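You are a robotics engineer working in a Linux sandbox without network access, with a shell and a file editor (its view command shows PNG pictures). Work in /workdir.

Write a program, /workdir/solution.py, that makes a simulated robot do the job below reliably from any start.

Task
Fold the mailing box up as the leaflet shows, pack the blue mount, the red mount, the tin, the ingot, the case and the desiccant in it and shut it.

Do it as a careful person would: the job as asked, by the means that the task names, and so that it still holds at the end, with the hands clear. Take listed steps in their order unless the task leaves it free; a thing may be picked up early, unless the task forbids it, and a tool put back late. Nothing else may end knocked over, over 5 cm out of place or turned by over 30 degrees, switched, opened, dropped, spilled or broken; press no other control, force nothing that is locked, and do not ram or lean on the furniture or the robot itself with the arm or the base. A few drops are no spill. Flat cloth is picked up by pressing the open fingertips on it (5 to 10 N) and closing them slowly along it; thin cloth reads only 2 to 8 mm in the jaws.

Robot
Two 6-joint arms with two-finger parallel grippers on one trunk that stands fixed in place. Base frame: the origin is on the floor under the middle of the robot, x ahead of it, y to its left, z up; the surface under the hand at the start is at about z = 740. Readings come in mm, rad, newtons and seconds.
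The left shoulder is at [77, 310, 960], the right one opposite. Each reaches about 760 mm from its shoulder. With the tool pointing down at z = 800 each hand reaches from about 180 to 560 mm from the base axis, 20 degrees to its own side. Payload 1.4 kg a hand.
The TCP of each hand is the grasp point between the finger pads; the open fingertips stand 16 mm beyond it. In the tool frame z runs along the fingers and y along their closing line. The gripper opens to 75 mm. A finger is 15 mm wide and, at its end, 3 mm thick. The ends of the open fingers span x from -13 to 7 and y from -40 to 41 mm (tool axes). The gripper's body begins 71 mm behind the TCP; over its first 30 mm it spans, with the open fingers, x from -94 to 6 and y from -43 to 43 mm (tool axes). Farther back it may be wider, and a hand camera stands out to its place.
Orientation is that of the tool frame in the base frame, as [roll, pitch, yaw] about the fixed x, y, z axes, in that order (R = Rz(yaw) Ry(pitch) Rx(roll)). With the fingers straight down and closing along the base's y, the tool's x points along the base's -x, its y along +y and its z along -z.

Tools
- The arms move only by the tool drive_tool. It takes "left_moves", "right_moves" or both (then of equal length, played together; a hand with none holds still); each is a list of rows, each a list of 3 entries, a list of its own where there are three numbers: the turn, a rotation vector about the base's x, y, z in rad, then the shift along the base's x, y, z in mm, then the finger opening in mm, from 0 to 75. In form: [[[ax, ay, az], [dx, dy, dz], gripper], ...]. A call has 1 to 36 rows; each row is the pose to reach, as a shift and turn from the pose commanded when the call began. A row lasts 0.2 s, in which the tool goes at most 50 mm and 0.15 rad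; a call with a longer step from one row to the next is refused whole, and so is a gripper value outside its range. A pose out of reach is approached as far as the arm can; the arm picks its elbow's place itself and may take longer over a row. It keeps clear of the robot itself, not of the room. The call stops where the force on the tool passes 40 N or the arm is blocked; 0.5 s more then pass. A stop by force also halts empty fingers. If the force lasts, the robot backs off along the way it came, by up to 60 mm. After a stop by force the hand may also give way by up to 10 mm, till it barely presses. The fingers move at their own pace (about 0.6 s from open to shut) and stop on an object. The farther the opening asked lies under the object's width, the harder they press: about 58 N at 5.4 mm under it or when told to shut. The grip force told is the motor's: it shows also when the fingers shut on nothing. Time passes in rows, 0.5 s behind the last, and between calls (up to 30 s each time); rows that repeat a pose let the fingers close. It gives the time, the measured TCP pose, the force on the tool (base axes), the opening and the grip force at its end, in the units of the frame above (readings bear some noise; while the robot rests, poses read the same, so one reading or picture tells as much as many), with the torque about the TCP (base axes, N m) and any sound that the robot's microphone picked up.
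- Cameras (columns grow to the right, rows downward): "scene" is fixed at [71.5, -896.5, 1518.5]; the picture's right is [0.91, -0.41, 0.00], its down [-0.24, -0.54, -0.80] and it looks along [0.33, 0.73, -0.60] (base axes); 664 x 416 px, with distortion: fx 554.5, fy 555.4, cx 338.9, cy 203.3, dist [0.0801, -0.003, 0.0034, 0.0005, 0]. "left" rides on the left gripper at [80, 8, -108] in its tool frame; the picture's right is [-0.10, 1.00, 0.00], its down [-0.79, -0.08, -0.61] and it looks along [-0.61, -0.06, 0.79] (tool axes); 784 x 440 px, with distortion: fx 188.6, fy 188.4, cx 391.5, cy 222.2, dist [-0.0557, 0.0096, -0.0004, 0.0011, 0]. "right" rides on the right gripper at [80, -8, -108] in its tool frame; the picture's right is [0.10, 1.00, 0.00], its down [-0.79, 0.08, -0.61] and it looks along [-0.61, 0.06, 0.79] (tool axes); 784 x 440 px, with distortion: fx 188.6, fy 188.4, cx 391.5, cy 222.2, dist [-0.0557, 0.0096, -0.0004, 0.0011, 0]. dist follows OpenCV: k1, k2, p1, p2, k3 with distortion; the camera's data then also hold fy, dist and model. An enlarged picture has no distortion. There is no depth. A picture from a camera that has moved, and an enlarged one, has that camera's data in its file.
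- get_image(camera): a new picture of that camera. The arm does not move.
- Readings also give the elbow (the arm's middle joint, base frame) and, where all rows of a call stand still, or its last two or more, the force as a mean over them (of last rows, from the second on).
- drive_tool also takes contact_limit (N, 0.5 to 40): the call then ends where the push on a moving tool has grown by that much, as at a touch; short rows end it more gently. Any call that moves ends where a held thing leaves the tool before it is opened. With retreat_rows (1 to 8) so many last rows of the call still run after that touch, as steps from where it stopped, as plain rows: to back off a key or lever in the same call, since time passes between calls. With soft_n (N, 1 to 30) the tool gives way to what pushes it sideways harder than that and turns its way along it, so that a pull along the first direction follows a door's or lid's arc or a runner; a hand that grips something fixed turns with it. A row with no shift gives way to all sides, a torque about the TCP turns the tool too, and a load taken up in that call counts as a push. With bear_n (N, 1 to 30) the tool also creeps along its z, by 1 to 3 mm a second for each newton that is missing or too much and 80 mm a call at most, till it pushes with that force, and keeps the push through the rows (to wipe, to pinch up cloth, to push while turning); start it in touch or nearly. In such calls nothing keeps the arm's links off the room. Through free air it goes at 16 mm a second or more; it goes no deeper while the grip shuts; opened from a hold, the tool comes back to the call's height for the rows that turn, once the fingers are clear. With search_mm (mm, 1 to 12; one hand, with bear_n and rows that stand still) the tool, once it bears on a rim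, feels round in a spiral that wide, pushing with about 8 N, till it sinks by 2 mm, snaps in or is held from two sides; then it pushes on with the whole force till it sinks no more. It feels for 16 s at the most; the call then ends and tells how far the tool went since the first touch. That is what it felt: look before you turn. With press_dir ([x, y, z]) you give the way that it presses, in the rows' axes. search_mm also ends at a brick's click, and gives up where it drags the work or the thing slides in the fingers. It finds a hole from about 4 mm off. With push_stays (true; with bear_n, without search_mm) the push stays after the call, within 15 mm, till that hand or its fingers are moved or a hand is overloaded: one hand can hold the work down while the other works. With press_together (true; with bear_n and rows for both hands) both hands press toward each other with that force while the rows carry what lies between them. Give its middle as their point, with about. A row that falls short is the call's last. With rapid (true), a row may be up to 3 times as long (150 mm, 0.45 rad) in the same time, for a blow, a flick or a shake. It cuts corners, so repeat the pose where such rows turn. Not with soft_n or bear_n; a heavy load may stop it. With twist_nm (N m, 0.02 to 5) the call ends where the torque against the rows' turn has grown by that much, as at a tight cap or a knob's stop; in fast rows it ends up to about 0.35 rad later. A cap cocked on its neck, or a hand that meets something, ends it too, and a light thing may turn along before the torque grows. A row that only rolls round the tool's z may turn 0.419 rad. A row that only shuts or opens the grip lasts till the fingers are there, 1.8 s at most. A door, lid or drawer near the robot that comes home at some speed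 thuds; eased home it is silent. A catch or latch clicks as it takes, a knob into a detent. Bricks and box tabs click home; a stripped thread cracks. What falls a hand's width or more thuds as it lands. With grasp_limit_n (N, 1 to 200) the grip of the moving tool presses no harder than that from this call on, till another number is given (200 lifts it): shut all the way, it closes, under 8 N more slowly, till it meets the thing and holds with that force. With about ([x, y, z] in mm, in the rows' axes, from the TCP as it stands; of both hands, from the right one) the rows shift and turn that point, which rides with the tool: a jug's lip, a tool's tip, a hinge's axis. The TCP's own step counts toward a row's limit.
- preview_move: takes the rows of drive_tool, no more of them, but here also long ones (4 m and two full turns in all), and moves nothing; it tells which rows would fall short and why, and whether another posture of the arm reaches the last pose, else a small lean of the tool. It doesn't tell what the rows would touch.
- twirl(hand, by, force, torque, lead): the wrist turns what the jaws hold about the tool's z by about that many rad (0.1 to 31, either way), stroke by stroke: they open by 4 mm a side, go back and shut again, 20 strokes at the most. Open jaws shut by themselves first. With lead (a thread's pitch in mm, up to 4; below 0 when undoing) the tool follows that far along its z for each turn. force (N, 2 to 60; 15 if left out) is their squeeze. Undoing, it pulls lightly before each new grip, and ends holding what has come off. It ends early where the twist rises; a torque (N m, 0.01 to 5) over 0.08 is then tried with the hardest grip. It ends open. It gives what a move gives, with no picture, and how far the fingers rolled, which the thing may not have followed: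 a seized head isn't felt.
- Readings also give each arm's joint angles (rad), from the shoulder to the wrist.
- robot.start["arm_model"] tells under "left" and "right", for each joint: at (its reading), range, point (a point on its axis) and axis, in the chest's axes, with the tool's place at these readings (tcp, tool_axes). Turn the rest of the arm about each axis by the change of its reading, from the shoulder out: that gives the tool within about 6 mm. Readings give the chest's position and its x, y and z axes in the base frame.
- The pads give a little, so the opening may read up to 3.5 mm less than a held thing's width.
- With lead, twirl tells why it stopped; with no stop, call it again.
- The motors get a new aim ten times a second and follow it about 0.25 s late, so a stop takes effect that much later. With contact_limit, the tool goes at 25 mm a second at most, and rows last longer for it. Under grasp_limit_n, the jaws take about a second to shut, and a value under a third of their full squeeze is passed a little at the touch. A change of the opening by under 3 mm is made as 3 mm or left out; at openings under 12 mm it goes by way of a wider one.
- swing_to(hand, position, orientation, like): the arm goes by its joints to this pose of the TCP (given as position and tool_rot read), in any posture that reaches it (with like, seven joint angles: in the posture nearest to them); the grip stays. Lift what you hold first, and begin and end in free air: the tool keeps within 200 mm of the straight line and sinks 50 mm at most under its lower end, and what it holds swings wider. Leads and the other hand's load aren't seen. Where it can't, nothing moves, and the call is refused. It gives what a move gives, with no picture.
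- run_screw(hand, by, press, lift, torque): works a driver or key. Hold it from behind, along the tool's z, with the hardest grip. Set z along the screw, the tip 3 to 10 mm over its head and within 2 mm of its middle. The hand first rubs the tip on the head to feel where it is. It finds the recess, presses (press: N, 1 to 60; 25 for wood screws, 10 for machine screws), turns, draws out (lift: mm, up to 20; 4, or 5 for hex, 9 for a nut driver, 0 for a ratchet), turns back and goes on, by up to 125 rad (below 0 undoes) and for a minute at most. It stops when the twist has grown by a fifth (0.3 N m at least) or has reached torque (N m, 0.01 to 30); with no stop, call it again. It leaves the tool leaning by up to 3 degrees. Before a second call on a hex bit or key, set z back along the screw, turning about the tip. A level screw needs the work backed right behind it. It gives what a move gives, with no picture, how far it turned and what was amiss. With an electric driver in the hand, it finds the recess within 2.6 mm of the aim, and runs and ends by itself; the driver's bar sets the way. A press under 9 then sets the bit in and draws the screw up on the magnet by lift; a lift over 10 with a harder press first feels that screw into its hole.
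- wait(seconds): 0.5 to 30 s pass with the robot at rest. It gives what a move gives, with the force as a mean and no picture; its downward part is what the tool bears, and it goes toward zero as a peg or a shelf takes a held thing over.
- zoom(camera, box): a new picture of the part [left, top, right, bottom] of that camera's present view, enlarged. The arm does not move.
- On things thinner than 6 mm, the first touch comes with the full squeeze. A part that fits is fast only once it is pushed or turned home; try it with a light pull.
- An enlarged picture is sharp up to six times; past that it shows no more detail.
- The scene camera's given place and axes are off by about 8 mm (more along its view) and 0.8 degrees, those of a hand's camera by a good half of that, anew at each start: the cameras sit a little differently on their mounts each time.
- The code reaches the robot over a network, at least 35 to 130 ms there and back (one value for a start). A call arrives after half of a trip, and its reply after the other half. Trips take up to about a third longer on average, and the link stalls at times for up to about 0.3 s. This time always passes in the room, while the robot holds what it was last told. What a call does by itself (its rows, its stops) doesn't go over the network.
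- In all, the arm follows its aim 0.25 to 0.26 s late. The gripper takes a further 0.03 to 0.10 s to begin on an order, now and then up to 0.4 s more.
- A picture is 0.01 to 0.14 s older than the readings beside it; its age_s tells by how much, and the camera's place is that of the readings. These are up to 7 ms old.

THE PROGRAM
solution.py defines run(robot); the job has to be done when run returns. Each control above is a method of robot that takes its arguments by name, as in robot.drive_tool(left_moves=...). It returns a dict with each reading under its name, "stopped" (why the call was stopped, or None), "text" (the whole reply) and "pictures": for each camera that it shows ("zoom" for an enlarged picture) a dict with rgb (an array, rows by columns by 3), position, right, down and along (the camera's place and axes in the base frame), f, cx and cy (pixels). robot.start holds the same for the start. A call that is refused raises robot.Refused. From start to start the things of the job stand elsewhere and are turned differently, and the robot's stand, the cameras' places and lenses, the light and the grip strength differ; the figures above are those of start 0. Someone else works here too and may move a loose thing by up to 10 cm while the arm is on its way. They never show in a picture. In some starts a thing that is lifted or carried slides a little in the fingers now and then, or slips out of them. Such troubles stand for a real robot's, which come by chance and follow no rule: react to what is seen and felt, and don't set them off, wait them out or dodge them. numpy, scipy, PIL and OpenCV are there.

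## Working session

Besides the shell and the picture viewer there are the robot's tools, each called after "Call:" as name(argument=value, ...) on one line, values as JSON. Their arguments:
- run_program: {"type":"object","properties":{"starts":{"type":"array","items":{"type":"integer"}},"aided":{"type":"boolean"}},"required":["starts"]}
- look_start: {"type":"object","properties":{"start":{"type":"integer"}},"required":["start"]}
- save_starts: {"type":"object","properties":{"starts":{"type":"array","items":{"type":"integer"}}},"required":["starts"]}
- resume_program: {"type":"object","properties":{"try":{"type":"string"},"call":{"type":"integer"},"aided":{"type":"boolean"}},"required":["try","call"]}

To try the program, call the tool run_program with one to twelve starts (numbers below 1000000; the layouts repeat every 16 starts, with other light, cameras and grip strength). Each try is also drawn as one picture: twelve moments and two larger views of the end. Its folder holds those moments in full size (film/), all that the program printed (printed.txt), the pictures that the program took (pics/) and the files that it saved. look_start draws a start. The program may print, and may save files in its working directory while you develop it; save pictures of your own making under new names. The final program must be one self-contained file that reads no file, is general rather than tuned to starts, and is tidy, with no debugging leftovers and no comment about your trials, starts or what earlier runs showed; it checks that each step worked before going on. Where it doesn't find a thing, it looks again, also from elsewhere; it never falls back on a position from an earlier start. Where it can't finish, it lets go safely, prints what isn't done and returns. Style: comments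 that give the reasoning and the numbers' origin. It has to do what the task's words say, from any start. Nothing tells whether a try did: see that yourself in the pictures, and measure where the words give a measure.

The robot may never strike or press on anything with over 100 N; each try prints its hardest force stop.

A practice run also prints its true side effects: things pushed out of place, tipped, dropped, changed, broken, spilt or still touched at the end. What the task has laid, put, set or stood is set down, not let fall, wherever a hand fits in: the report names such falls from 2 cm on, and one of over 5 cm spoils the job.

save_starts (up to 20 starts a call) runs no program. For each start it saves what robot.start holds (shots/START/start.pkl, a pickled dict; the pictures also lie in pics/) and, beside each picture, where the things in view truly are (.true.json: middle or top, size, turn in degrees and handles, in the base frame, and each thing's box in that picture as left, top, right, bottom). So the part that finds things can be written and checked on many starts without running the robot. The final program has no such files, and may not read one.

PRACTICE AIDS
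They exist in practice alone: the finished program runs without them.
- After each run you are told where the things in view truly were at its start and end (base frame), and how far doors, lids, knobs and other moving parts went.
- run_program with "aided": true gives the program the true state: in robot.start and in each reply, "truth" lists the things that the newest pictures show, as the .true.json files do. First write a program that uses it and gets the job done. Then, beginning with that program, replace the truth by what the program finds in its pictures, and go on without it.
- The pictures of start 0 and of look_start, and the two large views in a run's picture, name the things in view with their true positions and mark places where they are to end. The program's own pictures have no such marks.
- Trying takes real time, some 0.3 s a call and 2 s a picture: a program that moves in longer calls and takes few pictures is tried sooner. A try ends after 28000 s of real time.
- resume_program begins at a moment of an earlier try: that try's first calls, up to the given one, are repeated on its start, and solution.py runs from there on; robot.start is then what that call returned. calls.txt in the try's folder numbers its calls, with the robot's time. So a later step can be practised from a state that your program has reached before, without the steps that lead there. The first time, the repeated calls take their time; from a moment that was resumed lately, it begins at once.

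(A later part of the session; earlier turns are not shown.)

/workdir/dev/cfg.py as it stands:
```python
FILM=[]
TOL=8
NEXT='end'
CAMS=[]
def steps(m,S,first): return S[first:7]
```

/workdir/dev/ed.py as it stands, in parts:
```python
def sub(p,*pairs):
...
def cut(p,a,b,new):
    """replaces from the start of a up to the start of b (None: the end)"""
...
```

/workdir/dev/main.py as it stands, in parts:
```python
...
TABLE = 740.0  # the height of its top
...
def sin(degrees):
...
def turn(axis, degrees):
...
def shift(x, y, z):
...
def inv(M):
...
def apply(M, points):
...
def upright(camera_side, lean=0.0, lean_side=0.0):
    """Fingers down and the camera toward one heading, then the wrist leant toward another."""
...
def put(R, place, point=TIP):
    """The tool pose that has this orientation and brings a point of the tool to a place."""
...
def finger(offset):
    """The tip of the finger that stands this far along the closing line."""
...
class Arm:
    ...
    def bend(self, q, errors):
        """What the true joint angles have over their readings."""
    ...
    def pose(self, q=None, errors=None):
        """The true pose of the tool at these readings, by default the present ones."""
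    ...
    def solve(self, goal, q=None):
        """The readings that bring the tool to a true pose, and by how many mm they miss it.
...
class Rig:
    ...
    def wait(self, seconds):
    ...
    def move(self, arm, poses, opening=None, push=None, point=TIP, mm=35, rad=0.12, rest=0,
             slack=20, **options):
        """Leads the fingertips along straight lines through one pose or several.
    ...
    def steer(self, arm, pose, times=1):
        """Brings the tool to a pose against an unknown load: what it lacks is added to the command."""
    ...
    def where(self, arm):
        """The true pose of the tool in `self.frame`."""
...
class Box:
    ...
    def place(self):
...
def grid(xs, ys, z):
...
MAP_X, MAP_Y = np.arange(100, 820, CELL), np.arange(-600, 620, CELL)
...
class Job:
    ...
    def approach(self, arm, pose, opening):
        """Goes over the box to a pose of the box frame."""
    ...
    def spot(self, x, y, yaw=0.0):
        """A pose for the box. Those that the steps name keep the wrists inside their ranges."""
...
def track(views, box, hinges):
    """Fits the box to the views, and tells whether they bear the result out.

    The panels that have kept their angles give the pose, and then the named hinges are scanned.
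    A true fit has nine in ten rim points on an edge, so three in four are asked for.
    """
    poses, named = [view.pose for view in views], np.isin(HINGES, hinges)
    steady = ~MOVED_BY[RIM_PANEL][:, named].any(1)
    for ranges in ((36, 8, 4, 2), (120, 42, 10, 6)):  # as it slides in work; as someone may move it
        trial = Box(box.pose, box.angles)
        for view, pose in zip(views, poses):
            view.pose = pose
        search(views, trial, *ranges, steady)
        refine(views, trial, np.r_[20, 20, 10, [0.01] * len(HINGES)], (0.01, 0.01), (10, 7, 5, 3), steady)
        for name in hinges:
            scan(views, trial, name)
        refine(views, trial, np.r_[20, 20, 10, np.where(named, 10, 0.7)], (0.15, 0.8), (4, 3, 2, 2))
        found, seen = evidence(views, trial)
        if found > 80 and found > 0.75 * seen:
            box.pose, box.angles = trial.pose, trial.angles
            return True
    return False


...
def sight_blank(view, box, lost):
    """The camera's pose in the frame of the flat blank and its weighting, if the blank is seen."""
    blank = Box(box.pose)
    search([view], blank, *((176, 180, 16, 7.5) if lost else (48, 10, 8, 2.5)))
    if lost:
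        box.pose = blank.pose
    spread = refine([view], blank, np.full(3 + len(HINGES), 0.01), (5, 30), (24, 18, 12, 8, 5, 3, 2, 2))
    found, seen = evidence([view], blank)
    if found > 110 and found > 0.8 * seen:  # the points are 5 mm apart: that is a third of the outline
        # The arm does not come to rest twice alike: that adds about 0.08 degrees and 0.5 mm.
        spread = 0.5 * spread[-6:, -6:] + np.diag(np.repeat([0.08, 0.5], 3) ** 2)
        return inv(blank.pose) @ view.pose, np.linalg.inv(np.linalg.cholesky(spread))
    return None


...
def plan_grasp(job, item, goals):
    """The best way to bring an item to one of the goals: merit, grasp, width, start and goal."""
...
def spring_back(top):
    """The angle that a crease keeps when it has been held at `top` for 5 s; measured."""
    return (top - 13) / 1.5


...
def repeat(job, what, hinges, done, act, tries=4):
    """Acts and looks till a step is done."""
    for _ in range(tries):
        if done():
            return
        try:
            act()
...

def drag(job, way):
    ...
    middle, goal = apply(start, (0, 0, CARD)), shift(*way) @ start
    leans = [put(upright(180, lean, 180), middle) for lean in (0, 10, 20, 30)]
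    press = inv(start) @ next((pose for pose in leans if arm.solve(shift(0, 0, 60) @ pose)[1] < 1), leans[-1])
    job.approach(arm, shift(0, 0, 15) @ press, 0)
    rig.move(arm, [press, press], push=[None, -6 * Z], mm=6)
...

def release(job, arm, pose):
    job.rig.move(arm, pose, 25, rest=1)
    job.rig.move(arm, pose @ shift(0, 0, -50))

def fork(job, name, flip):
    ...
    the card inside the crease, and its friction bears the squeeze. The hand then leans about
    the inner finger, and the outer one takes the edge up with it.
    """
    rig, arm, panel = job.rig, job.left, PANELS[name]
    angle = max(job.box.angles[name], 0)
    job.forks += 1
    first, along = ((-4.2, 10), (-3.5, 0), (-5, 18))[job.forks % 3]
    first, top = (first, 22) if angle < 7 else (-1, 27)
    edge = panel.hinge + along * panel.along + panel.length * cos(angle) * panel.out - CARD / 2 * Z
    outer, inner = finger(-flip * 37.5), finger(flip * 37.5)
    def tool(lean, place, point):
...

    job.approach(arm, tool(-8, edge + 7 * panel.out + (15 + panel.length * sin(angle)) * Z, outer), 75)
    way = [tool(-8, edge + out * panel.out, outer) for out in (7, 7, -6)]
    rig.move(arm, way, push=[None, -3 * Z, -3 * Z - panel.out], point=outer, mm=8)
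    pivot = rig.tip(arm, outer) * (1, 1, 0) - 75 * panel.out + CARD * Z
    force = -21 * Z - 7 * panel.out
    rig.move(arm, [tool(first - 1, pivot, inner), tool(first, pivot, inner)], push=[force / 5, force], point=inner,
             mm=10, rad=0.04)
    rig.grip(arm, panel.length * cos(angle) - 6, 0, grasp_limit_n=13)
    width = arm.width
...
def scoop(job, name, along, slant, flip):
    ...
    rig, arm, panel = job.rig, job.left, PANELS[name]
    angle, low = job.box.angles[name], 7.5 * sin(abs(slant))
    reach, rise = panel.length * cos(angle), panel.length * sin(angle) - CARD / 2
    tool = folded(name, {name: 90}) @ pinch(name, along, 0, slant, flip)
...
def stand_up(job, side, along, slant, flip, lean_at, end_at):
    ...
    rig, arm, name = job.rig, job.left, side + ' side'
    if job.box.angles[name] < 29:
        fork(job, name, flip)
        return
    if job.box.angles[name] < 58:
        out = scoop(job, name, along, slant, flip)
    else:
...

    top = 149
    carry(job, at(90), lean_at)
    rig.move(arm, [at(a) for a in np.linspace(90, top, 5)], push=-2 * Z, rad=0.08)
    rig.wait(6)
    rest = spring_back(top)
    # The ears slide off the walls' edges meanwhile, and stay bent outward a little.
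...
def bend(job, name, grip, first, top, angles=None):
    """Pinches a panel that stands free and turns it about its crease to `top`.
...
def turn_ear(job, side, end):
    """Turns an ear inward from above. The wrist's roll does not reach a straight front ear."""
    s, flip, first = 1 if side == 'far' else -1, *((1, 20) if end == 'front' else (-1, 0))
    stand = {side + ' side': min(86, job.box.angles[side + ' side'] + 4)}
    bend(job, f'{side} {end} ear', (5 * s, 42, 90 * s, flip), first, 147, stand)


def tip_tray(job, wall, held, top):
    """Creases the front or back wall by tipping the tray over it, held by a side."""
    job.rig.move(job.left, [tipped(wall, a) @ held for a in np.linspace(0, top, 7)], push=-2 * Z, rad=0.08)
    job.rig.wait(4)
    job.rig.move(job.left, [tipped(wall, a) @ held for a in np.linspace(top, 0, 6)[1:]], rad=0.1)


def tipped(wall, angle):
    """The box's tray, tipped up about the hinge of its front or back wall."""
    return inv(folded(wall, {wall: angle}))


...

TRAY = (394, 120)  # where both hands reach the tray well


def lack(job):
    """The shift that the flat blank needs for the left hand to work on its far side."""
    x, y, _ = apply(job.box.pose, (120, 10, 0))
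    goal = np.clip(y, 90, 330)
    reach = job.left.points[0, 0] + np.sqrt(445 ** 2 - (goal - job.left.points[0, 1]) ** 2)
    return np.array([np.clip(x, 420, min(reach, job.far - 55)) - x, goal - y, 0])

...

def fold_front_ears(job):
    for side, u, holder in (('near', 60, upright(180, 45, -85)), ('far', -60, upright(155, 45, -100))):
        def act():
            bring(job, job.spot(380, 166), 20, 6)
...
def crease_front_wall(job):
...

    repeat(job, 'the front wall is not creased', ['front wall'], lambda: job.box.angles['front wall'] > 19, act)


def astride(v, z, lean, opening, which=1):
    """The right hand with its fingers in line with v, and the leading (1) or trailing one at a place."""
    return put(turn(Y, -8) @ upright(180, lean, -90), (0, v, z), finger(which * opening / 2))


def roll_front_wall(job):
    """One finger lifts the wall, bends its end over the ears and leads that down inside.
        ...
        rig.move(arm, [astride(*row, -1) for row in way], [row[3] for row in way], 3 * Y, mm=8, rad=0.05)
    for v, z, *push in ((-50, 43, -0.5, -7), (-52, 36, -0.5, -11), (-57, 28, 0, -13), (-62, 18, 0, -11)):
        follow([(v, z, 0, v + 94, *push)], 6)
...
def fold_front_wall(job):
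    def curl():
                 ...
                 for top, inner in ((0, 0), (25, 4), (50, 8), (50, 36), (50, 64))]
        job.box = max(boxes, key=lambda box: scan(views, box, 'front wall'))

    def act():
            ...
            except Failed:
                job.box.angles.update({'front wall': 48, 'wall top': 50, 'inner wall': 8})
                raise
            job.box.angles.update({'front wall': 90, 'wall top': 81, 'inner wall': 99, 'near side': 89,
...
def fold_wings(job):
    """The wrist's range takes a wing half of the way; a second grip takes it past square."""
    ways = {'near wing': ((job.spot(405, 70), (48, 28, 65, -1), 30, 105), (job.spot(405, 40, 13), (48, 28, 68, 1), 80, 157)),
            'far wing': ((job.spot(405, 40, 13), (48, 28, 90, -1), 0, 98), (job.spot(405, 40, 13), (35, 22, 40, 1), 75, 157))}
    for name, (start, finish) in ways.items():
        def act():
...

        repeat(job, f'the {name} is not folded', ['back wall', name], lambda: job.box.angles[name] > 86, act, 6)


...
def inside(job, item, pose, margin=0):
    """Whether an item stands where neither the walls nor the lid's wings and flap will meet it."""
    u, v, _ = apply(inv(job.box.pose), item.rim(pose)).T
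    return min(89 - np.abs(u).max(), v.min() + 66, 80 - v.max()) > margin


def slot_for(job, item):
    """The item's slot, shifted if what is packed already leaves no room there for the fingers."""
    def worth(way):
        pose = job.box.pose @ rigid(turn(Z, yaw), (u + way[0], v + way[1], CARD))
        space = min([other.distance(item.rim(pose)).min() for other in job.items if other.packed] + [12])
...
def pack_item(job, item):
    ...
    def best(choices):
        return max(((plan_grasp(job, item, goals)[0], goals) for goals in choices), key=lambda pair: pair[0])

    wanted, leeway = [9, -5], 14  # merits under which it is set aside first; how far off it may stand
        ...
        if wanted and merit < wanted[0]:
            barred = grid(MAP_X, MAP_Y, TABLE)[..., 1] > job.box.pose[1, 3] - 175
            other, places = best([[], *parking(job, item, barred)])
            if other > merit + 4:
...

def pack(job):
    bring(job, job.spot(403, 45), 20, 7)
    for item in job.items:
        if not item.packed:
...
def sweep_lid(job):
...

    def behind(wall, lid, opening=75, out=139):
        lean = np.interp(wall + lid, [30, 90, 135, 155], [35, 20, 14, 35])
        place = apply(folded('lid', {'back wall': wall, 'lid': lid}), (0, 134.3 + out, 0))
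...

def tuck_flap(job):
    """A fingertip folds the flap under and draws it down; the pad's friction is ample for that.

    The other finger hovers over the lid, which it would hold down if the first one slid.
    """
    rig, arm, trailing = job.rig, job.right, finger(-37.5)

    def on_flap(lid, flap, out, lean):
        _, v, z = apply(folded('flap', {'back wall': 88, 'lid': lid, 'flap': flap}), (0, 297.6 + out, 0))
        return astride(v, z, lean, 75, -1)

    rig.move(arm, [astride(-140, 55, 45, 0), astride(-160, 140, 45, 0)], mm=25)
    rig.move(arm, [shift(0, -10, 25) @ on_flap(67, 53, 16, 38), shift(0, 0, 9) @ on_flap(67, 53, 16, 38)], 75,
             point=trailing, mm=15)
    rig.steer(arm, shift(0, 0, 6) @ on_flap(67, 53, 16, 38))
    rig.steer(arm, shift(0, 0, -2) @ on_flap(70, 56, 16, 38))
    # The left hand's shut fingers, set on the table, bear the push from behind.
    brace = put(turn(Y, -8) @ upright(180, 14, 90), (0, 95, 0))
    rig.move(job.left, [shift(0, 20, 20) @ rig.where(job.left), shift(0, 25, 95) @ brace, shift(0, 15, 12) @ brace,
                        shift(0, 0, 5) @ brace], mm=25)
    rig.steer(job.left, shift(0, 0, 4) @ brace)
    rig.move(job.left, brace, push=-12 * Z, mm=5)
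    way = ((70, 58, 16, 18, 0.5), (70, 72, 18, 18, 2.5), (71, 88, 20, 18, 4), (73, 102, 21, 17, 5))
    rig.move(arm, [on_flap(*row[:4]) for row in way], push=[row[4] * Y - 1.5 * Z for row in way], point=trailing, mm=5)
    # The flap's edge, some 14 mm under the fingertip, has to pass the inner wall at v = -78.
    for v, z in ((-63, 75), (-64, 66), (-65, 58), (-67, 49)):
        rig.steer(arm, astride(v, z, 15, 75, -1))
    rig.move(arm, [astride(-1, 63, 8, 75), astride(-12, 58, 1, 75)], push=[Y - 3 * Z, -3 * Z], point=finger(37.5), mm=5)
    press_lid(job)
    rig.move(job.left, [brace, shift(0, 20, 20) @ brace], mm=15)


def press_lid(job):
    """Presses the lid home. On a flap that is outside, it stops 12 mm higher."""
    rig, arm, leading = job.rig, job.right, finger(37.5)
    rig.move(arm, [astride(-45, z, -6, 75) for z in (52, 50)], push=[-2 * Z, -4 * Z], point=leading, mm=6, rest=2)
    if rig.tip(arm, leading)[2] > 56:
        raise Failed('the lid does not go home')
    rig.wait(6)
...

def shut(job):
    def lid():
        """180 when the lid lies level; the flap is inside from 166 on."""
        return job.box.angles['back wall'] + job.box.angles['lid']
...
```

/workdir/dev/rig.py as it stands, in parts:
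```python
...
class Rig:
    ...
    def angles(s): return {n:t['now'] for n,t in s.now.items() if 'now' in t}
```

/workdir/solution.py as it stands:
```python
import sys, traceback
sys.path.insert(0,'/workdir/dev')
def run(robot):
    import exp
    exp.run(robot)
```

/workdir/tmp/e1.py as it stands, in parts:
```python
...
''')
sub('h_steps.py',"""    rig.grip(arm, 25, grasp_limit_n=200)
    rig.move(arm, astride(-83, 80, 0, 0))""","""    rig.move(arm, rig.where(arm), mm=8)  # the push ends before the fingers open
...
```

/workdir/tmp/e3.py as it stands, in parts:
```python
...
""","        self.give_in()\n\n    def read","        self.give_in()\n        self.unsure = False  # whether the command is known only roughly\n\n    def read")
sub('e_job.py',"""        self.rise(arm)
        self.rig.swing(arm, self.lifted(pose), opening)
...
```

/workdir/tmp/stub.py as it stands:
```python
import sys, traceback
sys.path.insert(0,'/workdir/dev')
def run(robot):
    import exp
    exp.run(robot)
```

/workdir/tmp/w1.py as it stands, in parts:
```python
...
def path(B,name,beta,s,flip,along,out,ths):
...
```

```bash
cd /workdir && python3 - <<'E'
import sys; sys.path.insert(0,'dev')
from ed import *
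sub('e_job.py',"that is a third of the outline","110 is a quarter of the outline","A true fit has nine in ten rim points on an edge, so three in four are asked for.","A true fit has about nine in ten rim points on an edge; three in four are asked for.")
sub('g_fold.py',
"""    \"\"\"The angle that a crease keeps when it has been held at `top` for 5 s; measured.\"\"\"
""","""    \"\"\"The angle that a crease of this card keeps once it has been held at `top` for 5 s.

    The line is fitted to measured angles: a crease has to go to nearly 150 degrees to stay square.
    \"\"\"
""",
"""    \"\"\"Acts and looks till a step is done.\"\"\"
""","""    \"\"\"Acts and looks till a step is done. `what` says what is amiss if it never is.\"\"\"
""",
"""    leans = [put(upright(180, lean, 180), middle) for lean in (0, 10, 20, 30)]
    press = inv(start) @ next((pose for pose in leans if arm.solve(shift(0, 0, 60) @ pose)[1] < 1), leans[-1])
""","""    leans = [put(upright(180, lean, 180), middle) for lean in (0, 10, 20, 30)]  # leant, it reaches farther
    press = inv(start) @ next((pose for pose in leans if arm.solve(shift(0, 0, 60) @ pose)[1] < 1), leans[-1])
""",
"def release(job, arm, pose):\n","def release(job, arm, pose):\n    \"\"\"Opens the fingers and draws them off the panel, of which they cover 45 mm at most.\"\"\"\n",
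"""    the inner finger, and the outer one takes the edge up with it.
    \"\"\"
""","""    the inner finger, and the outer one takes the edge up with it. That gains some 14 degrees.
    \"\"\"
""",
"""    first, along = ((-4.2, 10), (-3.5, 0), (-5, 18))[job.forks % 3]
    first, top = (first, 22) if angle < 7 else (-1, 27)
""","""    # The first lean, some 4 degrees outward, keeps the outer finger on the table, under the
    # inner one by the card's thickness and the pad's give. A raised edge needs no such care.
    first, along = ((-4.2, 10), (-3.5, 0), (-5, 18))[job.forks % 3]
    first, top = (first, 22) if angle < 7 else (-1, 27)
""",
"""    job.approach(arm, tool(-8, edge + 7 * panel.out + (15 + panel.length * sin(angle)) * Z, outer), 75)
""","""    job.approach(arm, tool(-8, edge + 7 * panel.out + (15 + panel.length * sin(angle)) * Z, outer), 75)
""",
"""    force = -21 * Z - 7 * panel.out
    rig.move(arm, [tool(first - 1, pivot, inner), tool(first, pivot, inner)], push=[force / 5, force], point=inner,
             mm=10, rad=0.04)
""","""    force = -21 * Z - 7 * panel.out  # enough for the pad's friction to bear the squeeze of 13 N
    rig.move(arm, [tool(first - 1, pivot, inner), tool(first, pivot, inner)], push=[force / 5, force],
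             point=inner, mm=10, rad=0.04)
""",
"""    angle, low = job.box.angles[name], 7.5 * sin(abs(slant))
""","""    angle, low = job.box.angles[name], 7.5 * sin(abs(slant))  # a slanted fingertip stands on its corner
""",
"""    if job.box.angles[name] < 29:
""","""    if job.box.angles[name] < 29:  # a finger that closes on a flatter edge only shoves the blank
""",
"""    if job.box.angles[name] < 58:
        out""","""    if job.box.angles[name] < 58:  # a steeper panel goes between the open fingers as it stands
        out""",
"""    top = 149
""","""    top = 149  # springs back to square
""",
"""    s, flip, first = 1 if side == 'far' else -1, *((1, 20) if end == 'front' else (-1, 0))
    stand = {side + ' side': min(86, job.box.angles[side + ' side'] + 4)}
    bend(job, f'{side} {end} ear', (5 * s, 42, 90 * s, flip), first, 147, stand)
""","""    sign = 1 if side == 'far' else -1
    flip, first = (1, 20) if end == 'front' else (-1, 0)
    stand = {side + ' side': min(86, job.box.angles[side + ' side'] + 4)}
    bend(job, f'{side} {end} ear', (5 * sign, 42, 90 * sign, flip), first, 147, stand)
""",
"""def tip_tray(job, wall, held, top):
    \"\"\"Creases the front or back wall by tipping the tray over it, held by a side.\"\"\"
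    job.rig.move(job.left, [tipped(wall, a) @ held for a in np.linspace(0, top, 7)], push=-2 * Z, rad=0.08)
    job.rig.wait(4)
    job.rig.move(job.left, [tipped(wall, a) @ held for a in np.linspace(top, 0, 6)[1:]], rad=0.1)


def tipped(wall, angle):
    \"\"\"The box's tray, tipped up about the hinge of its front or back wall.\"\"\"
    return inv(folded(wall, {wall: angle}))
""","""def tip_tray(job, wall, held, top):
    \"\"\"Creases the front or back wall, which stays on the table, by tipping the tray over it.\"\"\"
    def at(angle):
        return inv(folded(wall, {wall: angle})) @ held

    job.rig.move(job.left, [at(a) for a in np.linspace(0, top, 7)], push=-2 * Z, rad=0.08)
    job.rig.wait(4)
    job.rig.move(job.left, [at(a) for a in np.linspace(top, 0, 6)[1:]], rad=0.1)
""",
)
sub('h_steps.py',
"""TRAY = (394, 120)  # where both hands reach the tray well
""","""# The places of the box, and the grips and leans of the hands, are chosen from the arms' model: they
# keep the wrists inside their ranges, and the hands off the robot, the leaflet and each other.
# A panel counts as folded from about 75 degrees on: the panels that follow push it square.
TRAY = (394, 120)  # where both hands reach the tray well
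""",
"""    \"\"\"The shift that the flat blank needs for the left hand to work on its far side.\"\"\"
""","""    \"\"\"The shift that the flat blank needs for the left hand to work on its far side.

    That side has to lie 55 mm clear of the leaflet, and within 445 mm of the arm's first axis.
    \"\"\"
""",
"""def fold_front_ears(job):
""","""def fold_front_ears(job):
    \"\"\"The right hand holds the blank down meanwhile, by the end of the inner wall.\"\"\"
""",
"""    repeat(job, 'the front wall is not creased', ['front wall'], lambda: job.box.angles['front wall'] > 19, act)
""","""    repeat(job, 'the front wall is not creased', ['front wall'],
           lambda: job.box.angles['front wall'] > 19, act)
""",
"""    \"\"\"The right hand with its fingers in line with v, and the leading (1) or trailing one at a place.\"\"\"
""","""    \"\"\"The right hand with its fingers in line with v, and the leading (1) or trailing one at a place.

    The folded front wall has its middle at v = -83, its faces 4.5 mm off that, its top at z = 52.
    \"\"\"
""",
"""    for v, z, *push in ((-50, 43""","""    # The inner wall is led down on its arc, while the other finger stays outside at v = -94.
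    for v, z, *push in ((-50, 43""",
"""        job.box = max(boxes""","""        job.box = max(boxes""",
"""                job.box.angles.update({'front wall': 48, 'wall top': 50, 'inner wall': 8})
""","""                job.box.angles.update({'front wall': 48, 'wall top': 50, 'inner wall': 8})  # it springs open
""",
"""    ways = {'near wing': ((job.spot(405, 70), (48, 28, 65, -1), 30, 105), (job.spot(405, 40, 13), (48, 28, 68, 1), 80, 157)),
            'far wing': ((job.spot(405, 40, 13), (48, 28, 90, -1), 0, 98), (job.spot(405, 40, 13), (35, 22, 40, 1), 75, 157))}
""","""    square, turned = job.spot(405, 70), job.spot(405, 40, 13)
    # For each grip: the box's place, the pinch, and the angles at which the bend begins and ends.
    ways = {'near wing': ((square, (48, 28, 65, -1), 30, 105), (turned, (48, 28, 68, 1), 80, 157)),
            'far wing': ((turned, (48, 28, 90, -1), 0, 98), (turned, (35, 22, 40, 1), 75, 157))}
""",
"""        repeat(job, f'the {name} is not folded', ['back wall', name], lambda: job.box.angles[name] > 86, act, 6)
""","""        # A wing has to be square, or it would land on the side instead of inside it.
        repeat(job, f'the {name} is not folded', ['back wall', name],
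               lambda: job.box.angles[name] > 86, act, 6)
""",
"""    \"\"\"Whether an item stands where neither the walls nor the lid's wings and flap will meet it.\"\"\"
""","""    \"\"\"Whether an item stands where neither the walls nor the lid's wings and flap will meet it.

    The wings come down at u = 91, the flap at v = -75, and the back ears stand at v = 82.
    \"\"\"
""",
"""    def worth(way):
""","""    def worth(way):  # room beside it up to 12 mm, a short shift, and by all means clear of the walls
""",
"""        return max(((plan_grasp(job, item, goals)[0], goals) for goals in choices), key=lambda pair: pair[0])
""","""        return max(((plan_grasp(job, item, goals)[0], goals) for goals in choices), key=lambda pair: pair[0])
""",
"""            barred = grid(MAP_X, MAP_Y, TABLE)[..., 1] > job.box.pose[1, 3] - 175
""","""            barred = grid(MAP_X, MAP_Y, TABLE)[..., 1] > job.box.pose[1, 3] - 175  # a hand's width before it
""",
"""def pack(job):
""","""def pack(job):
    \"\"\"The right hand packs; each thing is seen to stand in its slot before the next is taken.\"\"\"
""",
"""    def behind(wall, lid, opening=75, out=139):
""","""    def behind(wall, lid, opening=75, out=139):  # a fingertip on the lid's back, `out` from its crease
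""",
)
cut('h_steps.py','def tuck_flap(job):','def press_lid','''def tuck_flap(job):
    """A fingertip folds the flap under and draws it down; the pad's friction is ample for that.

    The other finger hovers over the lid, which it would hold down if the first one slid.
    """
    def on_flap(lid, flap, out, lean):
        """The trailing fingertip on the flap's back, `out` from its crease."""
        M = folded('flap', {'back wall': 88, 'lid': lid, 'flap': flap})
        return astride(*apply(M, (0, 297.6 + out, 0))[1:], lean, 75, -1)

    rig, arm, leading, trailing = job.rig, job.right, finger(37.5), finger(-37.5)
    first = on_flap(67, 53, 16, 38)  # the flap has sprung back to 53 degrees
    rig.move(arm, [astride(-140, 55, 45, 0), astride(-160, 140, 45, 0)], mm=25)
    rig.move(arm, [shift(0, -10, 25) @ first, shift(0, 0, 9) @ first], 75, point=trailing, mm=15)
    rig.steer(arm, shift(0, 0, 6) @ first)
    rig.steer(arm, shift(0, 0, -2) @ on_flap(70, 56, 16, 38))
    # The left hand's shut fingers, set on the table, bear the push from behind.
    brace = put(turn(Y, -8) @ upright(180, 14, 90), (0, 95, 0))
    down = [shift(0, v, z) @ brace for v, z in ((25, 95), (15, 12), (0, 5))]
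    rig.move(job.left, [shift(0, 20, 20) @ rig.where(job.left)] + down, mm=25)
    rig.steer(job.left, shift(0, 0, 4) @ brace)
    rig.move(job.left, brace, push=-12 * Z, mm=5)
    # The flap is folded past square, with a push that grows as its spring does.
    way = ((70, 58, 16, 18, 0.5), (70, 72, 18, 18, 2.5), (71, 88, 20, 18, 4), (73, 102, 21, 17, 5))
    rig.move(arm, [on_flap(*row[:4]) for row in way], push=[row[4] * Y - 1.5 * Z for row in way],
             point=trailing, mm=5)
    # Its edge, some 14 mm under the fingertip, has to pass the inner wall at v = -78.
    for v, z in ((-63, 75), (-64, 66), (-65, 58), (-67, 49)):
        rig.steer(arm, astride(v, z, 15, 75, -1))
    # The hand rights itself, so that the other finger takes the lid over.
    rig.move(arm, [astride(-1, 63, 8, 75), astride(-12, 58, 1, 75)], push=[Y - 3 * Z, -3 * Z],
             point=leading, mm=5)
    press_lid(job)
    rig.move(job.left, [brace, shift(0, 20, 20) @ brace], mm=15)


''')
sub('h_steps.py',"""    rig.move(arm, [astride(-45, z, -6, 75) for z in (52, 50)], push=[-2 * Z, -4 * Z], point=leading, mm=6, rest=2)
""","""    rig.move(arm, [astride(-45, z, -6, 75) for z in (52, 50)], push=[-2 * Z, -4 * Z], point=leading,
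             mm=6, rest=2)
""","    rig.wait(6)\n    rig.move(arm, shift(0, 0, 30)","    rig.wait(6)  # the creases set meanwhile\n    rig.move(arm, shift(0, 0, 30)",
"def shut(job):\n","def shut(job):\n    \"\"\"The last look, with both hands off, tells whether the lid stays down.\"\"\"\n")
E
python3 dev/build.py && python3 -c "
import sys; sys.path.insert(0,'dev'); import main"; awk 'length>110{print FILENAME":"FNR": "length": "$0}' src/*.py; wc dev/main.py; cp tmp/cfg_all.py dev/cfg.py
```

```text
 2105 13722 99734 dev/main.py
```

```bash
cd /workdir && cp dev/main.py solution.py
```

```text
(no output)
```

Call:
run_program(starts=[1004,1006])

```text
start 1004: the program ran to its end; ended at 1532 s after 885 calls; force stops 1, the hardest at 40 N; side effects: none; picture: runs/105_start1004/film.png
truly, at the start (base frame, mm): mailing box middle [432.0, 135.0, 741.0], turned 17.0 degrees; blue mount middle [581.0, -169.0, 749.0], turned 29.0 degrees; mailing box inside top [431.0, 137.0, 743.0], turned 17.0 degrees; red mount middle [322.0, -202.0, 749.0], turned 149.0 degrees; tin middle [419.0, -319.0, 750.0], turned -147.0 degrees; ingot middle [485.0, -208.0, 748.0], turned 170.0 degrees; case middle [534.0, -319.0, 749.0], turned 172.0 degrees; desiccant middle [457.0, -111.0, 751.0], turned -152.0 degrees; mailing box left side middle [316.0, 101.0, 741.0], turned to 0.0 degrees (shut 90.0, open 0.0); mailing box left front ear middle [348.0, -7.0, 741.0], turned to -0.0 degrees (shut 90.0, open 0.0); mailing box left back ear middle [285.0, 207.0, 741.0], turned to 0.0 degrees (shut 90.0, open 0.0); mailing box front wall middle [463.0, 29.0, 741.0], turned to -0.0 degrees (shut 90.0, open 0.0); mailing box wall top middle [471.0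, 3.0, 741.0], turned to -0.0 degrees (shut 90.0, open 0.0); mailing box inner wall middle [479.0, -23.0, 741.0], turned to 0.0 degrees (shut 90.0, open 0.0); mailing box back wall middle [400.0, 242.0, 741.0], turned to -0.0 degrees (shut 90.0, open 0.0); mailing box left lid wing middle [263.0, 314.0, 741.0], turned to 0.0 degrees (shut 90.0, open 0.0)
truly, at the end (base frame, mm): mailing box inside top [416.0, 53.0, 743.0], turned 2.0 degrees; mailing box wall top middle [418.0, -32.0, 790.0], turned to 80.0 degrees (shut 90.0, open 0.0); mailing box front wall middle [418.0, -36.0, 766.0], turned to 89.5 degrees (shut 90.0, open 0.0); mailing box inner wall middle [418.0, -29.0, 767.0], turned to 99.0 degrees (shut 90.0, open 0.0); mailing box back wall middle [414.0, 139.0, 766.0], turned to 87.5 degrees (shut 90.0, open 0.0); mailing box left side middle [320.0, 48.0, 766.0], turned to 90.4 degrees (shut 90.0, open 0.0); mailing box left lid wing middle [323.0, 53.0, 768.0], turned to 88.8 degrees (shut 90.0, open 0.0); mailing box lid middle [416.0, 58.0, 787.0], turned to 94.2 degrees (shut 90.0, open 0.0); mailing box right side middle [513.0, 54.0, 766.0], turned to 89.5 degrees (shut 90.0, open 0.0)
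truly, parts that move: mailing box left side turns from 90 (shut) to 0 (open) degrees: 0 at the start, 0 to 145.1 on the way, 90.4 at the end; mailing box left front ear turns from 90 (shut) to 0 (open) degrees: -0 at the start, -20.3 to 146.2 on the way, 89.6 at the end; mailing box left back ear turns from 90 (shut) to 0 (open) degrees: 0 at the start, -20.7 to 142.8 on the way, 89.4 at the end; mailing box front wall turns from 90 (shut) to 0 (open) degrees: -0 at the start, -5.8 to 91.8 on the way, 89.5 at the end; mailing box wall top turns from 90 (shut) to 0 (open) degrees: -0 at the start, -0.1 to 97.5 on the way, 80 at the end; mailing box inner wall turns from 90 (shut) to 0 (open) degrees: 0 at the start, 0 to 110.6 on the way, 99 at the end; mailing box back wall turns from 90 (shut) to 0 (open) degrees: -0 at the start, -2 to 90.5 on the way, 87.5 at the end; mailing box left lid wing turns from 90 (shut) to 0 (open) degrees: 0 at the start, 0 to 153.7 on the way, 88.8 at the end
The box is folded, packed and shut.

start 1006: the program ran to its end; ended at 1471 s after 854 calls; force stops 0; side effects: none; picture: runs/105_start1006/film.png
truly, at the start (base frame, mm): mailing box middle [496.0, 235.0, 741.0], turned -31.0 degrees; blue mount middle [510.0, -25.0, 749.0], turned -134.0 degrees; mailing box inside top [496.0, 236.0, 743.0], turned -31.0 degrees; red mount middle [560.0, -333.0, 749.0], turned 117.0 degrees; tin middle [453.0, -270.0, 750.0], turned -53.0 degrees; ingot middle [656.0, -184.0, 748.0], turned 14.0 degrees; case middle [621.0, -110.0, 749.0], turned 127.0 degrees; desiccant middle [366.0, -188.0, 751.0], turned 14.0 degrees; mailing box inner wall middle [412.0, 93.0, 741.0], turned to 0.0 degrees (shut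 90.0, open 0.0); mailing box left front ear middle [335.0, 199.0, 741.0], turned to -0.0 degrees (shut 90.0, open 0.0); mailing box wall top middle [425.0, 116.0, 741.0], turned to -0.0 degrees (shut 90.0, open 0.0); mailing box front wall middle [439.0, 139.0, 741.0], turned to -0.0 degrees (shut 90.0, open 0.0); mailing box left side middle [392.0, 296.0, 741.0], turned to 0.0 degrees (shut 90.0, open 0.0); mailing box right front ear middle [542.0, 77.0, 741.0], turned to -0.0 degrees (shut 90.0, open 0.0); mailing box right side middle [600.0, 173.0, 741.0], turned to 0.0 degrees (shut 90.0, open 0.0)
truly, at the end (base frame, mm): mailing box inside top [401.0, 45.0, 743.0], turned 1.0 degrees; mailing box wall top middle [403.0, -40.0, 790.0], turned to 81.2 degrees (shut 90.0, open 0.0); mailing box front wall middle [403.0, -43.0, 766.0], turned to 89.5 degrees (shut 90.0, open 0.0); mailing box inner wall middle [403.0, -36.0, 767.0], turned to 97.8 degrees (shut 90.0, open 0.0); mailing box back wall middle [400.0, 131.0, 766.0], turned to 87.5 degrees (shut 90.0, open 0.0); mailing box left side middle [305.0, 42.0, 766.0], turned to 90.1 degrees (shut 90.0, open 0.0); mailing box left lid wing middle [308.0, 47.0, 768.0], turned to 87.9 degrees (shut 90.0, open 0.0); mailing box lid middle [401.0, 51.0, 786.0], turned to 94.8 degrees (shut 90.0, open 0.0); mailing box right side middle [498.0, 46.0, 766.0], turned to 89.6 degrees (shut 90.0, open 0.0)
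truly, parts that move: mailing box inner wall turns from 90 (shut) to 0 (open) degrees: 0 at the start, 0 to 108.9 on the way, 97.8 at the end; mailing box left front ear turns from 90 (shut) to 0 (open) degrees: -0 at the start, -21.9 to 145.3 on the way, 89.6 at the end; mailing box wall top turns from 90 (shut) to 0 (open) degrees: -0 at the start, -0.1 to 98 on the way, 81.2 at the end; mailing box front wall turns from 90 (shut) to 0 (open) degrees: -0 at the start, -0.9 to 91 on the way, 89.5 at the end; mailing box left side turns from 90 (shut) to 0 (open) degrees: 0 at the start, 0 to 145.7 on the way, 90.1 at the end; mailing box right front ear turns from 90 (shut) to 0 (open) degrees: -0 at the start, -25.1 to 145.8 on the way, 89.6 at the end; mailing box right side turns from 90 (shut) to 0 (open) degrees: 0 at the start, 0 to 146.8 on the way, 89.6 at the end; mailing box left back ear turns from 90 (shut) to 0 (open) degrees: 0 at the start, -22.3 to 144.8 on the way, 89.4 at the end
The box is folded, packed and shut.
```

View /workdir/runs/105_start1004/film.png

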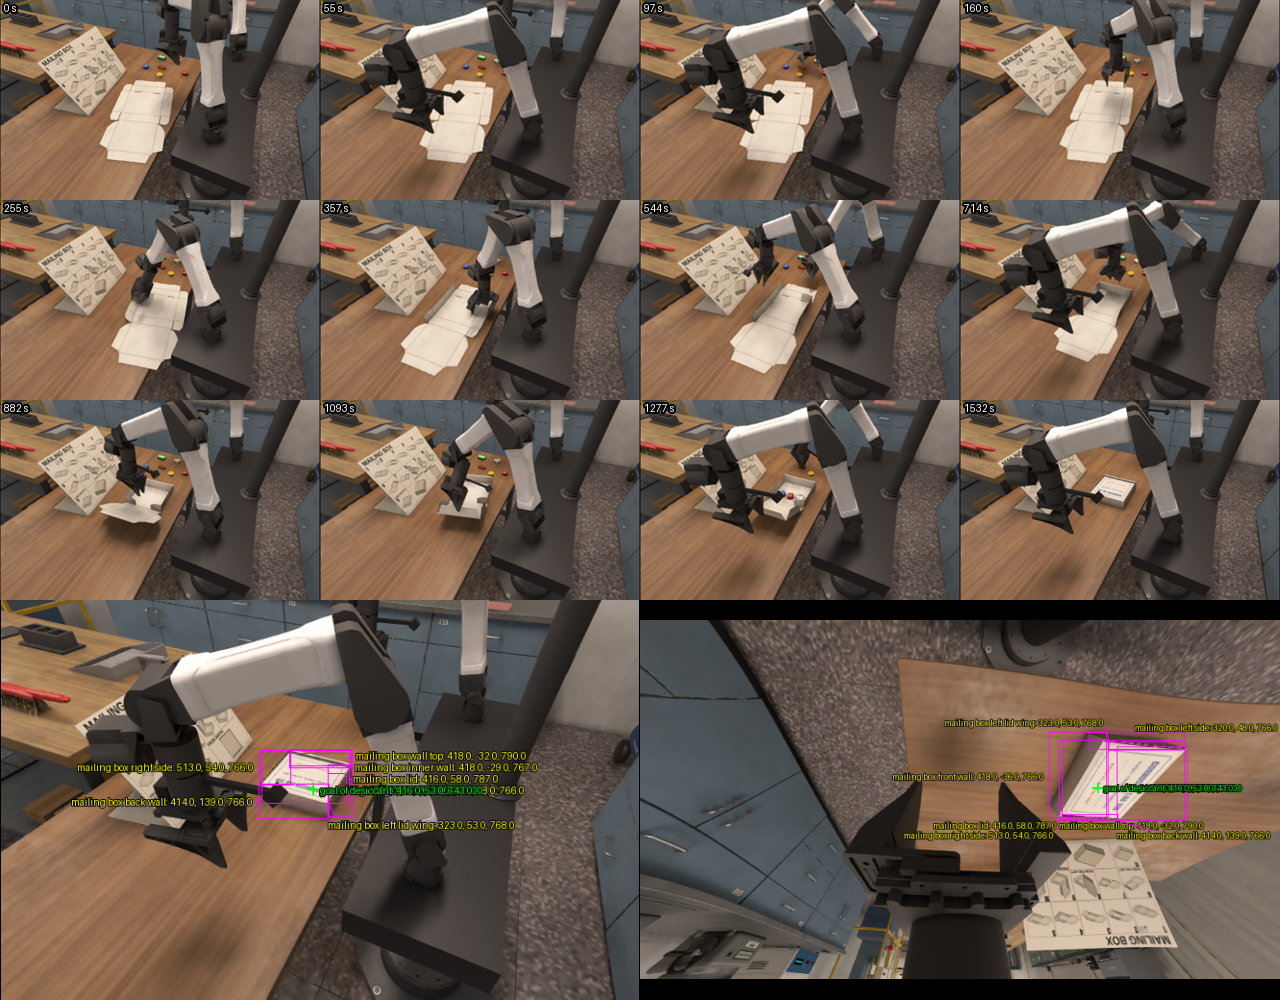

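```bash
cd /workdir; ls runs/105_start1004 runs/105_start1004/film; head -5 runs/105_start1004/calls.txt | cut -c1-200; grep -i -n 'stop' runs/105_start1004/calls.txt | cut -c1-200 | head; df -h /workdir | tail -1; du -sh runs
```

```text
runs/105_start1004:
calls.txt
film
film.png
pics
printed.txt
solution.py

runs/105_start1004/film:
00_0s.png
01_55s.png
02_97s.png
03_160s.png
04_255s.png
05_357s.png
06_544s.png
07_714s.png
08_882s.png
09_1093s.png
10_1277s.png
11_1532s.png
1 2.4 s drive_tool
2 4.0 s drive_tool
3 5.0 s wait
4 5.1 s get_image
5 9.8 s drive_tool
/dev/vda        252G   17G   65G  21% /
16G	runs
```

```bash
cd /workdir && cp solution.py tmp/solution_105.py && cp tmp/stub.py solution.py && cat dev/cfg.py
```

```text
FILM=[]
TOL=8
NEXT='end'
CAMS=[]
def steps(m,S,first): return S[first:]
```

Call:
run_program(starts=[208,209,210,211,212,213,214,215,216,217,218,219], aided=true)

```text
start 208: the program ran to its end; ended at 1622 s after 932 calls; force stops 0; side effects: none; picture: runs/106_start208/film.png
truly, at the start (base frame, mm): mailing box middle [472.0, 135.0, 741.0], turned -4.0 degrees; blue mount middle [483.0, -168.0, 749.0], turned -172.0 degrees; mailing box inside top [472.0, 136.0, 743.0], turned -4.0 degrees; red mount middle [461.0, -232.0, 749.0], turned -87.0 degrees; tin middle [357.0, -108.0, 750.0], turned 60.0 degrees; ingot middle [621.0, -52.0, 748.0], turned 140.0 degrees; case middle [346.0, -244.0, 749.0], turned -65.0 degrees; desiccant middle [504.0, -103.0, 751.0], turned 147.0 degrees; mailing box left lid wing middle [376.0, 361.0, 741.0], turned to 0.0 degrees (shut 90.0, open 0.0); mailing box lid flap middle [493.0, 451.0, 741.0], turned to 0.0 degrees (shut 90.0, open 0.0); mailing box lid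 middle [486.0, 351.0, 741.0], turned to 0.0 degrees (shut 90.0, open 0.0); mailing box left back ear middle [359.0, 253.0, 741.0], turned to 0.0 degrees (shut 90.0, open 0.0); mailing box back wall middle [479.0, 245.0, 741.0], turned to -0.0 degrees (shut 90.0, open 0.0); mailing box right lid wing middle [597.0, 347.0, 741.0], turned to 0.0 degrees (shut 90.0, open 0.0); mailing box left side middle [352.0, 143.0, 741.0], turned to 0.0 degrees (shut 90.0, open 0.0); mailing box right back ear middle [599.0, 237.0, 741.0], turned to 0.0 degrees (shut 90.0, open 0.0)
truly, at the end (base frame, mm): mailing box inside top [404.0, 52.0, 743.0], turned 1.0 degrees; mailing box back wall middle [403.0, 138.0, 766.0], turned to 87.5 degrees (shut 90.0, open 0.0); mailing box right side middle [501.0, 52.0, 766.0], turned to 89.5 degrees (shut 90.0, open 0.0); mailing box lid middle [404.0, 58.0, 787.0], turned to 94.3 degrees (shut 90.0, open 0.0); mailing box left lid wing middle [312.0, 54.0, 768.0], turned to 87.9 degrees (shut 90.0, open 0.0); mailing box wall top middle [405.0, -33.0, 790.0], turned to 80.7 degrees (shut 90.0, open 0.0); mailing box left side middle [308.0, 50.0, 766.0], turned to 89.8 degrees (shut 90.0, open 0.0); leaflet middle [788.0, 120.0, 873.0], turned -84.0 degrees; mailing box front wall middle [405.0, -36.0, 766.0], turned to 89.5 degrees (shut 90.0, open 0.0); mailing box inner wall middle [405.0, -29.0, 767.0], turned to 98.3 degrees (shut 90.0, open 0.0)
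truly, parts that move: mailing box left lid wing turns from 90 (shut) to 0 (open) degrees: 0 at the start, 0 to 151 on the way, 87.9 at the end; mailing box lid flap turns from 90 (shut) to 0 (open) degrees: 0 at the start, -8.2 to 95.3 on the way, 85.4 at the end; mailing box lid turns from 90 (shut) to 0 (open) degrees: 0 at the start, -2.5 to 94.3 on the way, 94.3 at the end; mailing box left back ear turns from 90 (shut) to 0 (open) degrees: 0 at the start, -8 to 143.6 on the way, 89.4 at the end; mailing box back wall turns from 90 (shut) to 0 (open) degrees: -0 at the start, -2.1 to 90.5 on the way, 87.5 at the end; mailing box right lid wing turns from 90 (shut) to 0 (open) degrees: 0 at the start, 0 to 151.7 on the way, 88.5 at the end; mailing box left side turns from 90 (shut) to 0 (open) degrees: 0 at the start, 0 to 139.8 on the way, 89.8 at the end; mailing box right back ear turns from 90 (shut) to 0 (open) degrees: 0 at the start, -27.8 to 144.8 on the way, 89.7 at the end

start 209: the program ran to its end; ended at 1398 s after 802 calls; force stops 0; side effects: none; picture: runs/106_start209/film.png
truly, at the start (base frame, mm): mailing box middle [362.0, 145.0, 741.0], turned 48.0 degrees; blue mount middle [217.0, -164.0, 749.0], turned -102.0 degrees; mailing box inside top [361.0, 146.0, 743.0], turned 48.0 degrees; red mount middle [294.0, -301.0, 749.0], turned 141.0 degrees; tin middle [303.0, -103.0, 750.0], turned -49.0 degrees; ingot middle [486.0, -218.0, 748.0], turned 88.0 degrees; case middle [384.0, -219.0, 749.0], turned -167.0 degrees; desiccant middle [413.0, -160.0, 751.0], turned -86.0 degrees; mailing box left side middle [282.0, 55.0, 741.0], turned to 0.0 degrees (shut 90.0, open 0.0); mailing box left front ear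 middle [366.0, -19.0, 741.0], turned to -0.0 degrees (shut 90.0, open 0.0); mailing box left back ear middle [200.0, 128.0, 741.0], turned to 0.0 degrees (shut 90.0, open 0.0); mailing box front wall middle [445.0, 72.0, 741.0], turned to -0.0 degrees (shut 90.0, open 0.0); mailing box back wall middle [279.0, 219.0, 741.0], turned to -0.0 degrees (shut 90.0, open 0.0); mailing box wall top middle [465.0, 54.0, 741.0], turned to -0.0 degrees (shut 90.0, open 0.0); mailing box inner wall middle [485.0, 36.0, 741.0], turned to -0.0 degrees (shut 90.0, open 0.0); mailing box left lid wing middle [124.0, 208.0, 741.0], turned to 0.0 degrees (shut 90.0, open 0.0)
truly, at the end (base frame, mm): mailing box middle [403.0, 50.0, 741.0], turned 1.0 degrees; mailing box inside top [403.0, 51.0, 743.0], turned 1.0 degrees; red mount middle [404.0, 92.0, 752.0], turned -8.0 degrees; ingot middle [456.0, 20.0, 751.0], turned 92.0 degrees; desiccant middle [358.0, 20.0, 754.0], turned -10.0 degrees; mailing box right back ear middle [471.0, 134.0, 766.0], turned to 89.7 degrees (shut 90.0, open 0.0); mailing box back wall middle [401.0, 137.0, 766.0], turned to 87.5 degrees (shut 90.0, open 0.0); leaflet middle [671.0, 166.0, 873.0], turned -85.0 degrees; mailing box left back ear middle [332.0, 132.0, 766.0], turned to 89.4 degrees (shut 90.0, open 0.0); mailing box right lid wing middle [496.0, 56.0, 768.0], turned to 88.4 degrees (shut 90.0, open 0.0); mailing box lid middle [403.0, 57.0, 787.0], turned to 94.3 degrees (shut 90.0, open 0.0); mailing box right side middle [500.0, 52.0, 766.0], turned to 89.5 degrees (shut 90.0, open 0.0); mailing box wall top middle [405.0, -34.0, 790.0], turned to 81.9 degrees (shut 90.0, open 0.0); mailing box left lid wing middle [310.0, 52.0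, 768.0], turned to 88.2 degrees (shut 90.0, open 0.0); mailing box left side middle [306.0, 47.0, 766.0], turned to 89.5 degrees (shut 90.0, open 0.0); mailing box front wall middle [405.0, -37.0, 766.0], turned to 89.5 degrees (shut 90.0, open 0.0)
truly, parts that move: mailing box left side turns from 90 (shut) to 0 (open) degrees: 0 at the start, 0 to 144.4 on the way, 89.5 at the end; mailing box left front ear turns from 90 (shut) to 0 (open) degrees: -0 at the start, -18.5 to 146.4 on the way, 89.6 at the end; mailing box left back ear turns from 90 (shut) to 0 (open) degrees: 0 at the start, -18.9 to 144.2 on the way, 89.4 at the end; mailing box front wall turns from 90 (shut) to 0 (open) degrees: -0 at the start, -1 to 90.9 on the way, 89.5 at the end; mailing box back wall turns from 90 (shut) to 0 (open) degrees: -0 at the start, -1.9 to 90.5 on the way, 87.5 at the end; mailing box wall top turns from 90 (shut) to 0 (open) degrees: -0 at the start, -0.1 to 97.4 on the way, 81.9 at the end; mailing box inner wall turns from 90 (shut) to 0 (open) degrees: -0 at the start, -0 to 107.3 on the way, 97.1 at the end; mailing box left lid wing turns from 90 (shut) to 0 (open) degrees: 0 at the start, 0 to 153 on the way, 88.2 at the end

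start 210: the program ran to its end; ended at 1557 s after 907 calls; force stops 1, the hardest at 40 N; side effects: none; picture: runs/106_start210/film.png
truly, at the start (base frame, mm): mailing box middle [363.0, 121.0, 741.0], turned -15.0 degrees; blue mount middle [325.0, -118.0, 749.0], turned 123.0 degrees; mailing box inside top [364.0, 123.0, 743.0], turned -15.0 degrees; red mount middle [447.0, -154.0, 749.0], turned -4.0 degrees; tin middle [226.0, -216.0, 750.0], turned -33.0 degrees; ingot middle [425.0, -288.0, 748.0], turned 118.0 degrees; case middle [521.0, -114.0, 749.0], turned 45.0 degrees; desiccant middle [522.0, -42.0, 751.0], turned 105.0 degrees; mailing box front wall middle [334.0, 14.0, 741.0], turned to -0.0 degrees (shut 90.0, open 0.0); mailing box left side middle [247.0, 153.0, 741.0], turned to 0.0 degrees (shut 90.0, open 0.0); mailing box wall top middle [327.0, -12.0, 741.0], turned to -0.0 degrees (shut 90.0, open 0.0); mailing box left front ear middle [217.0, 44.0, 741.0], turned to -0.0 degrees (shut 90.0, open 0.0); mailing box inner wall middle [320.0, -38.0, 741.0], turned to 0.0 degrees (shut 90.0, open 0.0); mailing box back wall middle [392.0, 228.0, 741.0], turned to -0.0 degrees (shut 90.0, open 0.0); mailing box right side middle [480.0, 89.0, 741.0], turned to 0.0 degrees (shut 90.0, open 0.0); mailing box left back ear middle [276.0, 259.0, 741.0], turned to 0.0 degrees (shut 90.0, open 0.0)
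truly, at the end (base frame, mm): mailing box middle [395.0, 54.0, 741.0], turned 2.0 degrees; blue mount middle [445.0, 94.0, 752.0], turned 138.0 degrees; mailing box inside top [395.0, 55.0, 743.0], turned 2.0 degrees; tin middle [337.0, 87.0, 753.0], turned -123.0 degrees; ingot middle [447.0, 22.0, 751.0], turned -88.0 degrees; desiccant middle [346.0, 18.0, 754.0], turned 56.0 degrees; mailing box right back ear middle [462.0, 139.0, 766.0], turned to 89.6 degrees (shut 90.0, open 0.0); mailing box back wall middle [392.0, 141.0, 766.0], turned to 87.5 degrees (shut 90.0, open 0.0); mailing box left back ear middle [323.0, 135.0, 765.0], turned to 89.5 degrees (shut 90.0, open 0.0); mailing box right lid wing middle [488.0, 61.0, 768.0], turned to 88.0 degrees (shut 90.0, open 0.0); mailing box right side middle [492.0, 57.0, 766.0], turned to 89.6 degrees (shut 90.0, open 0.0); leaflet middle [755.0, 220.0, 873.0], turned -91.0 degrees; mailing box lid middle [395.0, 61.0, 786.0], turned to 94.6 degrees (shut 90.0, open 0.0); mailing box wall top middle [398.0, -30.0, 790.0], turned to 82.3 degrees (shut 90.0, open 0.0); mailing box left lid wing middle [302.0, 55.0, 768.0], turned to 88.0 degrees (shut 90.0, open 0.0); mailing box front wall middle [398.0, -33.0, 766.0], turned to 89.5 degrees (shut 90.0, open 0.0)
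truly, parts that move: mailing box front wall turns from 90 (shut) to 0 (open) degrees: -0 at the start, -0.9 to 91 on the way, 89.5 at the end; mailing box left side turns from 90 (shut) to 0 (open) degrees: 0 at the start, 0 to 145.5 on the way, 90.5 at the end; mailing box wall top turns from 90 (shut) to 0 (open) degrees: -0 at the start, -0.1 to 97.9 on the way, 82.3 at the end; mailing box left front ear turns from 90 (shut) to 0 (open) degrees: -0 at the start, -21.5 to 146.2 on the way, 89.6 at the end; mailing box inner wall turns from 90 (shut) to 0 (open) degrees: 0 at the start, 0 to 110.4 on the way, 96.8 at the end; mailing box back wall turns from 90 (shut) to 0 (open) degrees: -0 at the start, -1.9 to 90.5 on the way, 87.5 at the end; mailing box right side turns from 90 (shut) to 0 (open) degrees: 0 at the start, 0 to 147 on the way, 89.6 at the end; mailing box left back ear turns from 90 (shut) to 0 (open) degrees: 0 at the start, -21.9 to 142.9 on the way, 89.5 at the end

start 211: the program ran to its end; ended at 1532 s after 853 calls; force stops 0; side effects: none; picture: runs/106_start211/film.png
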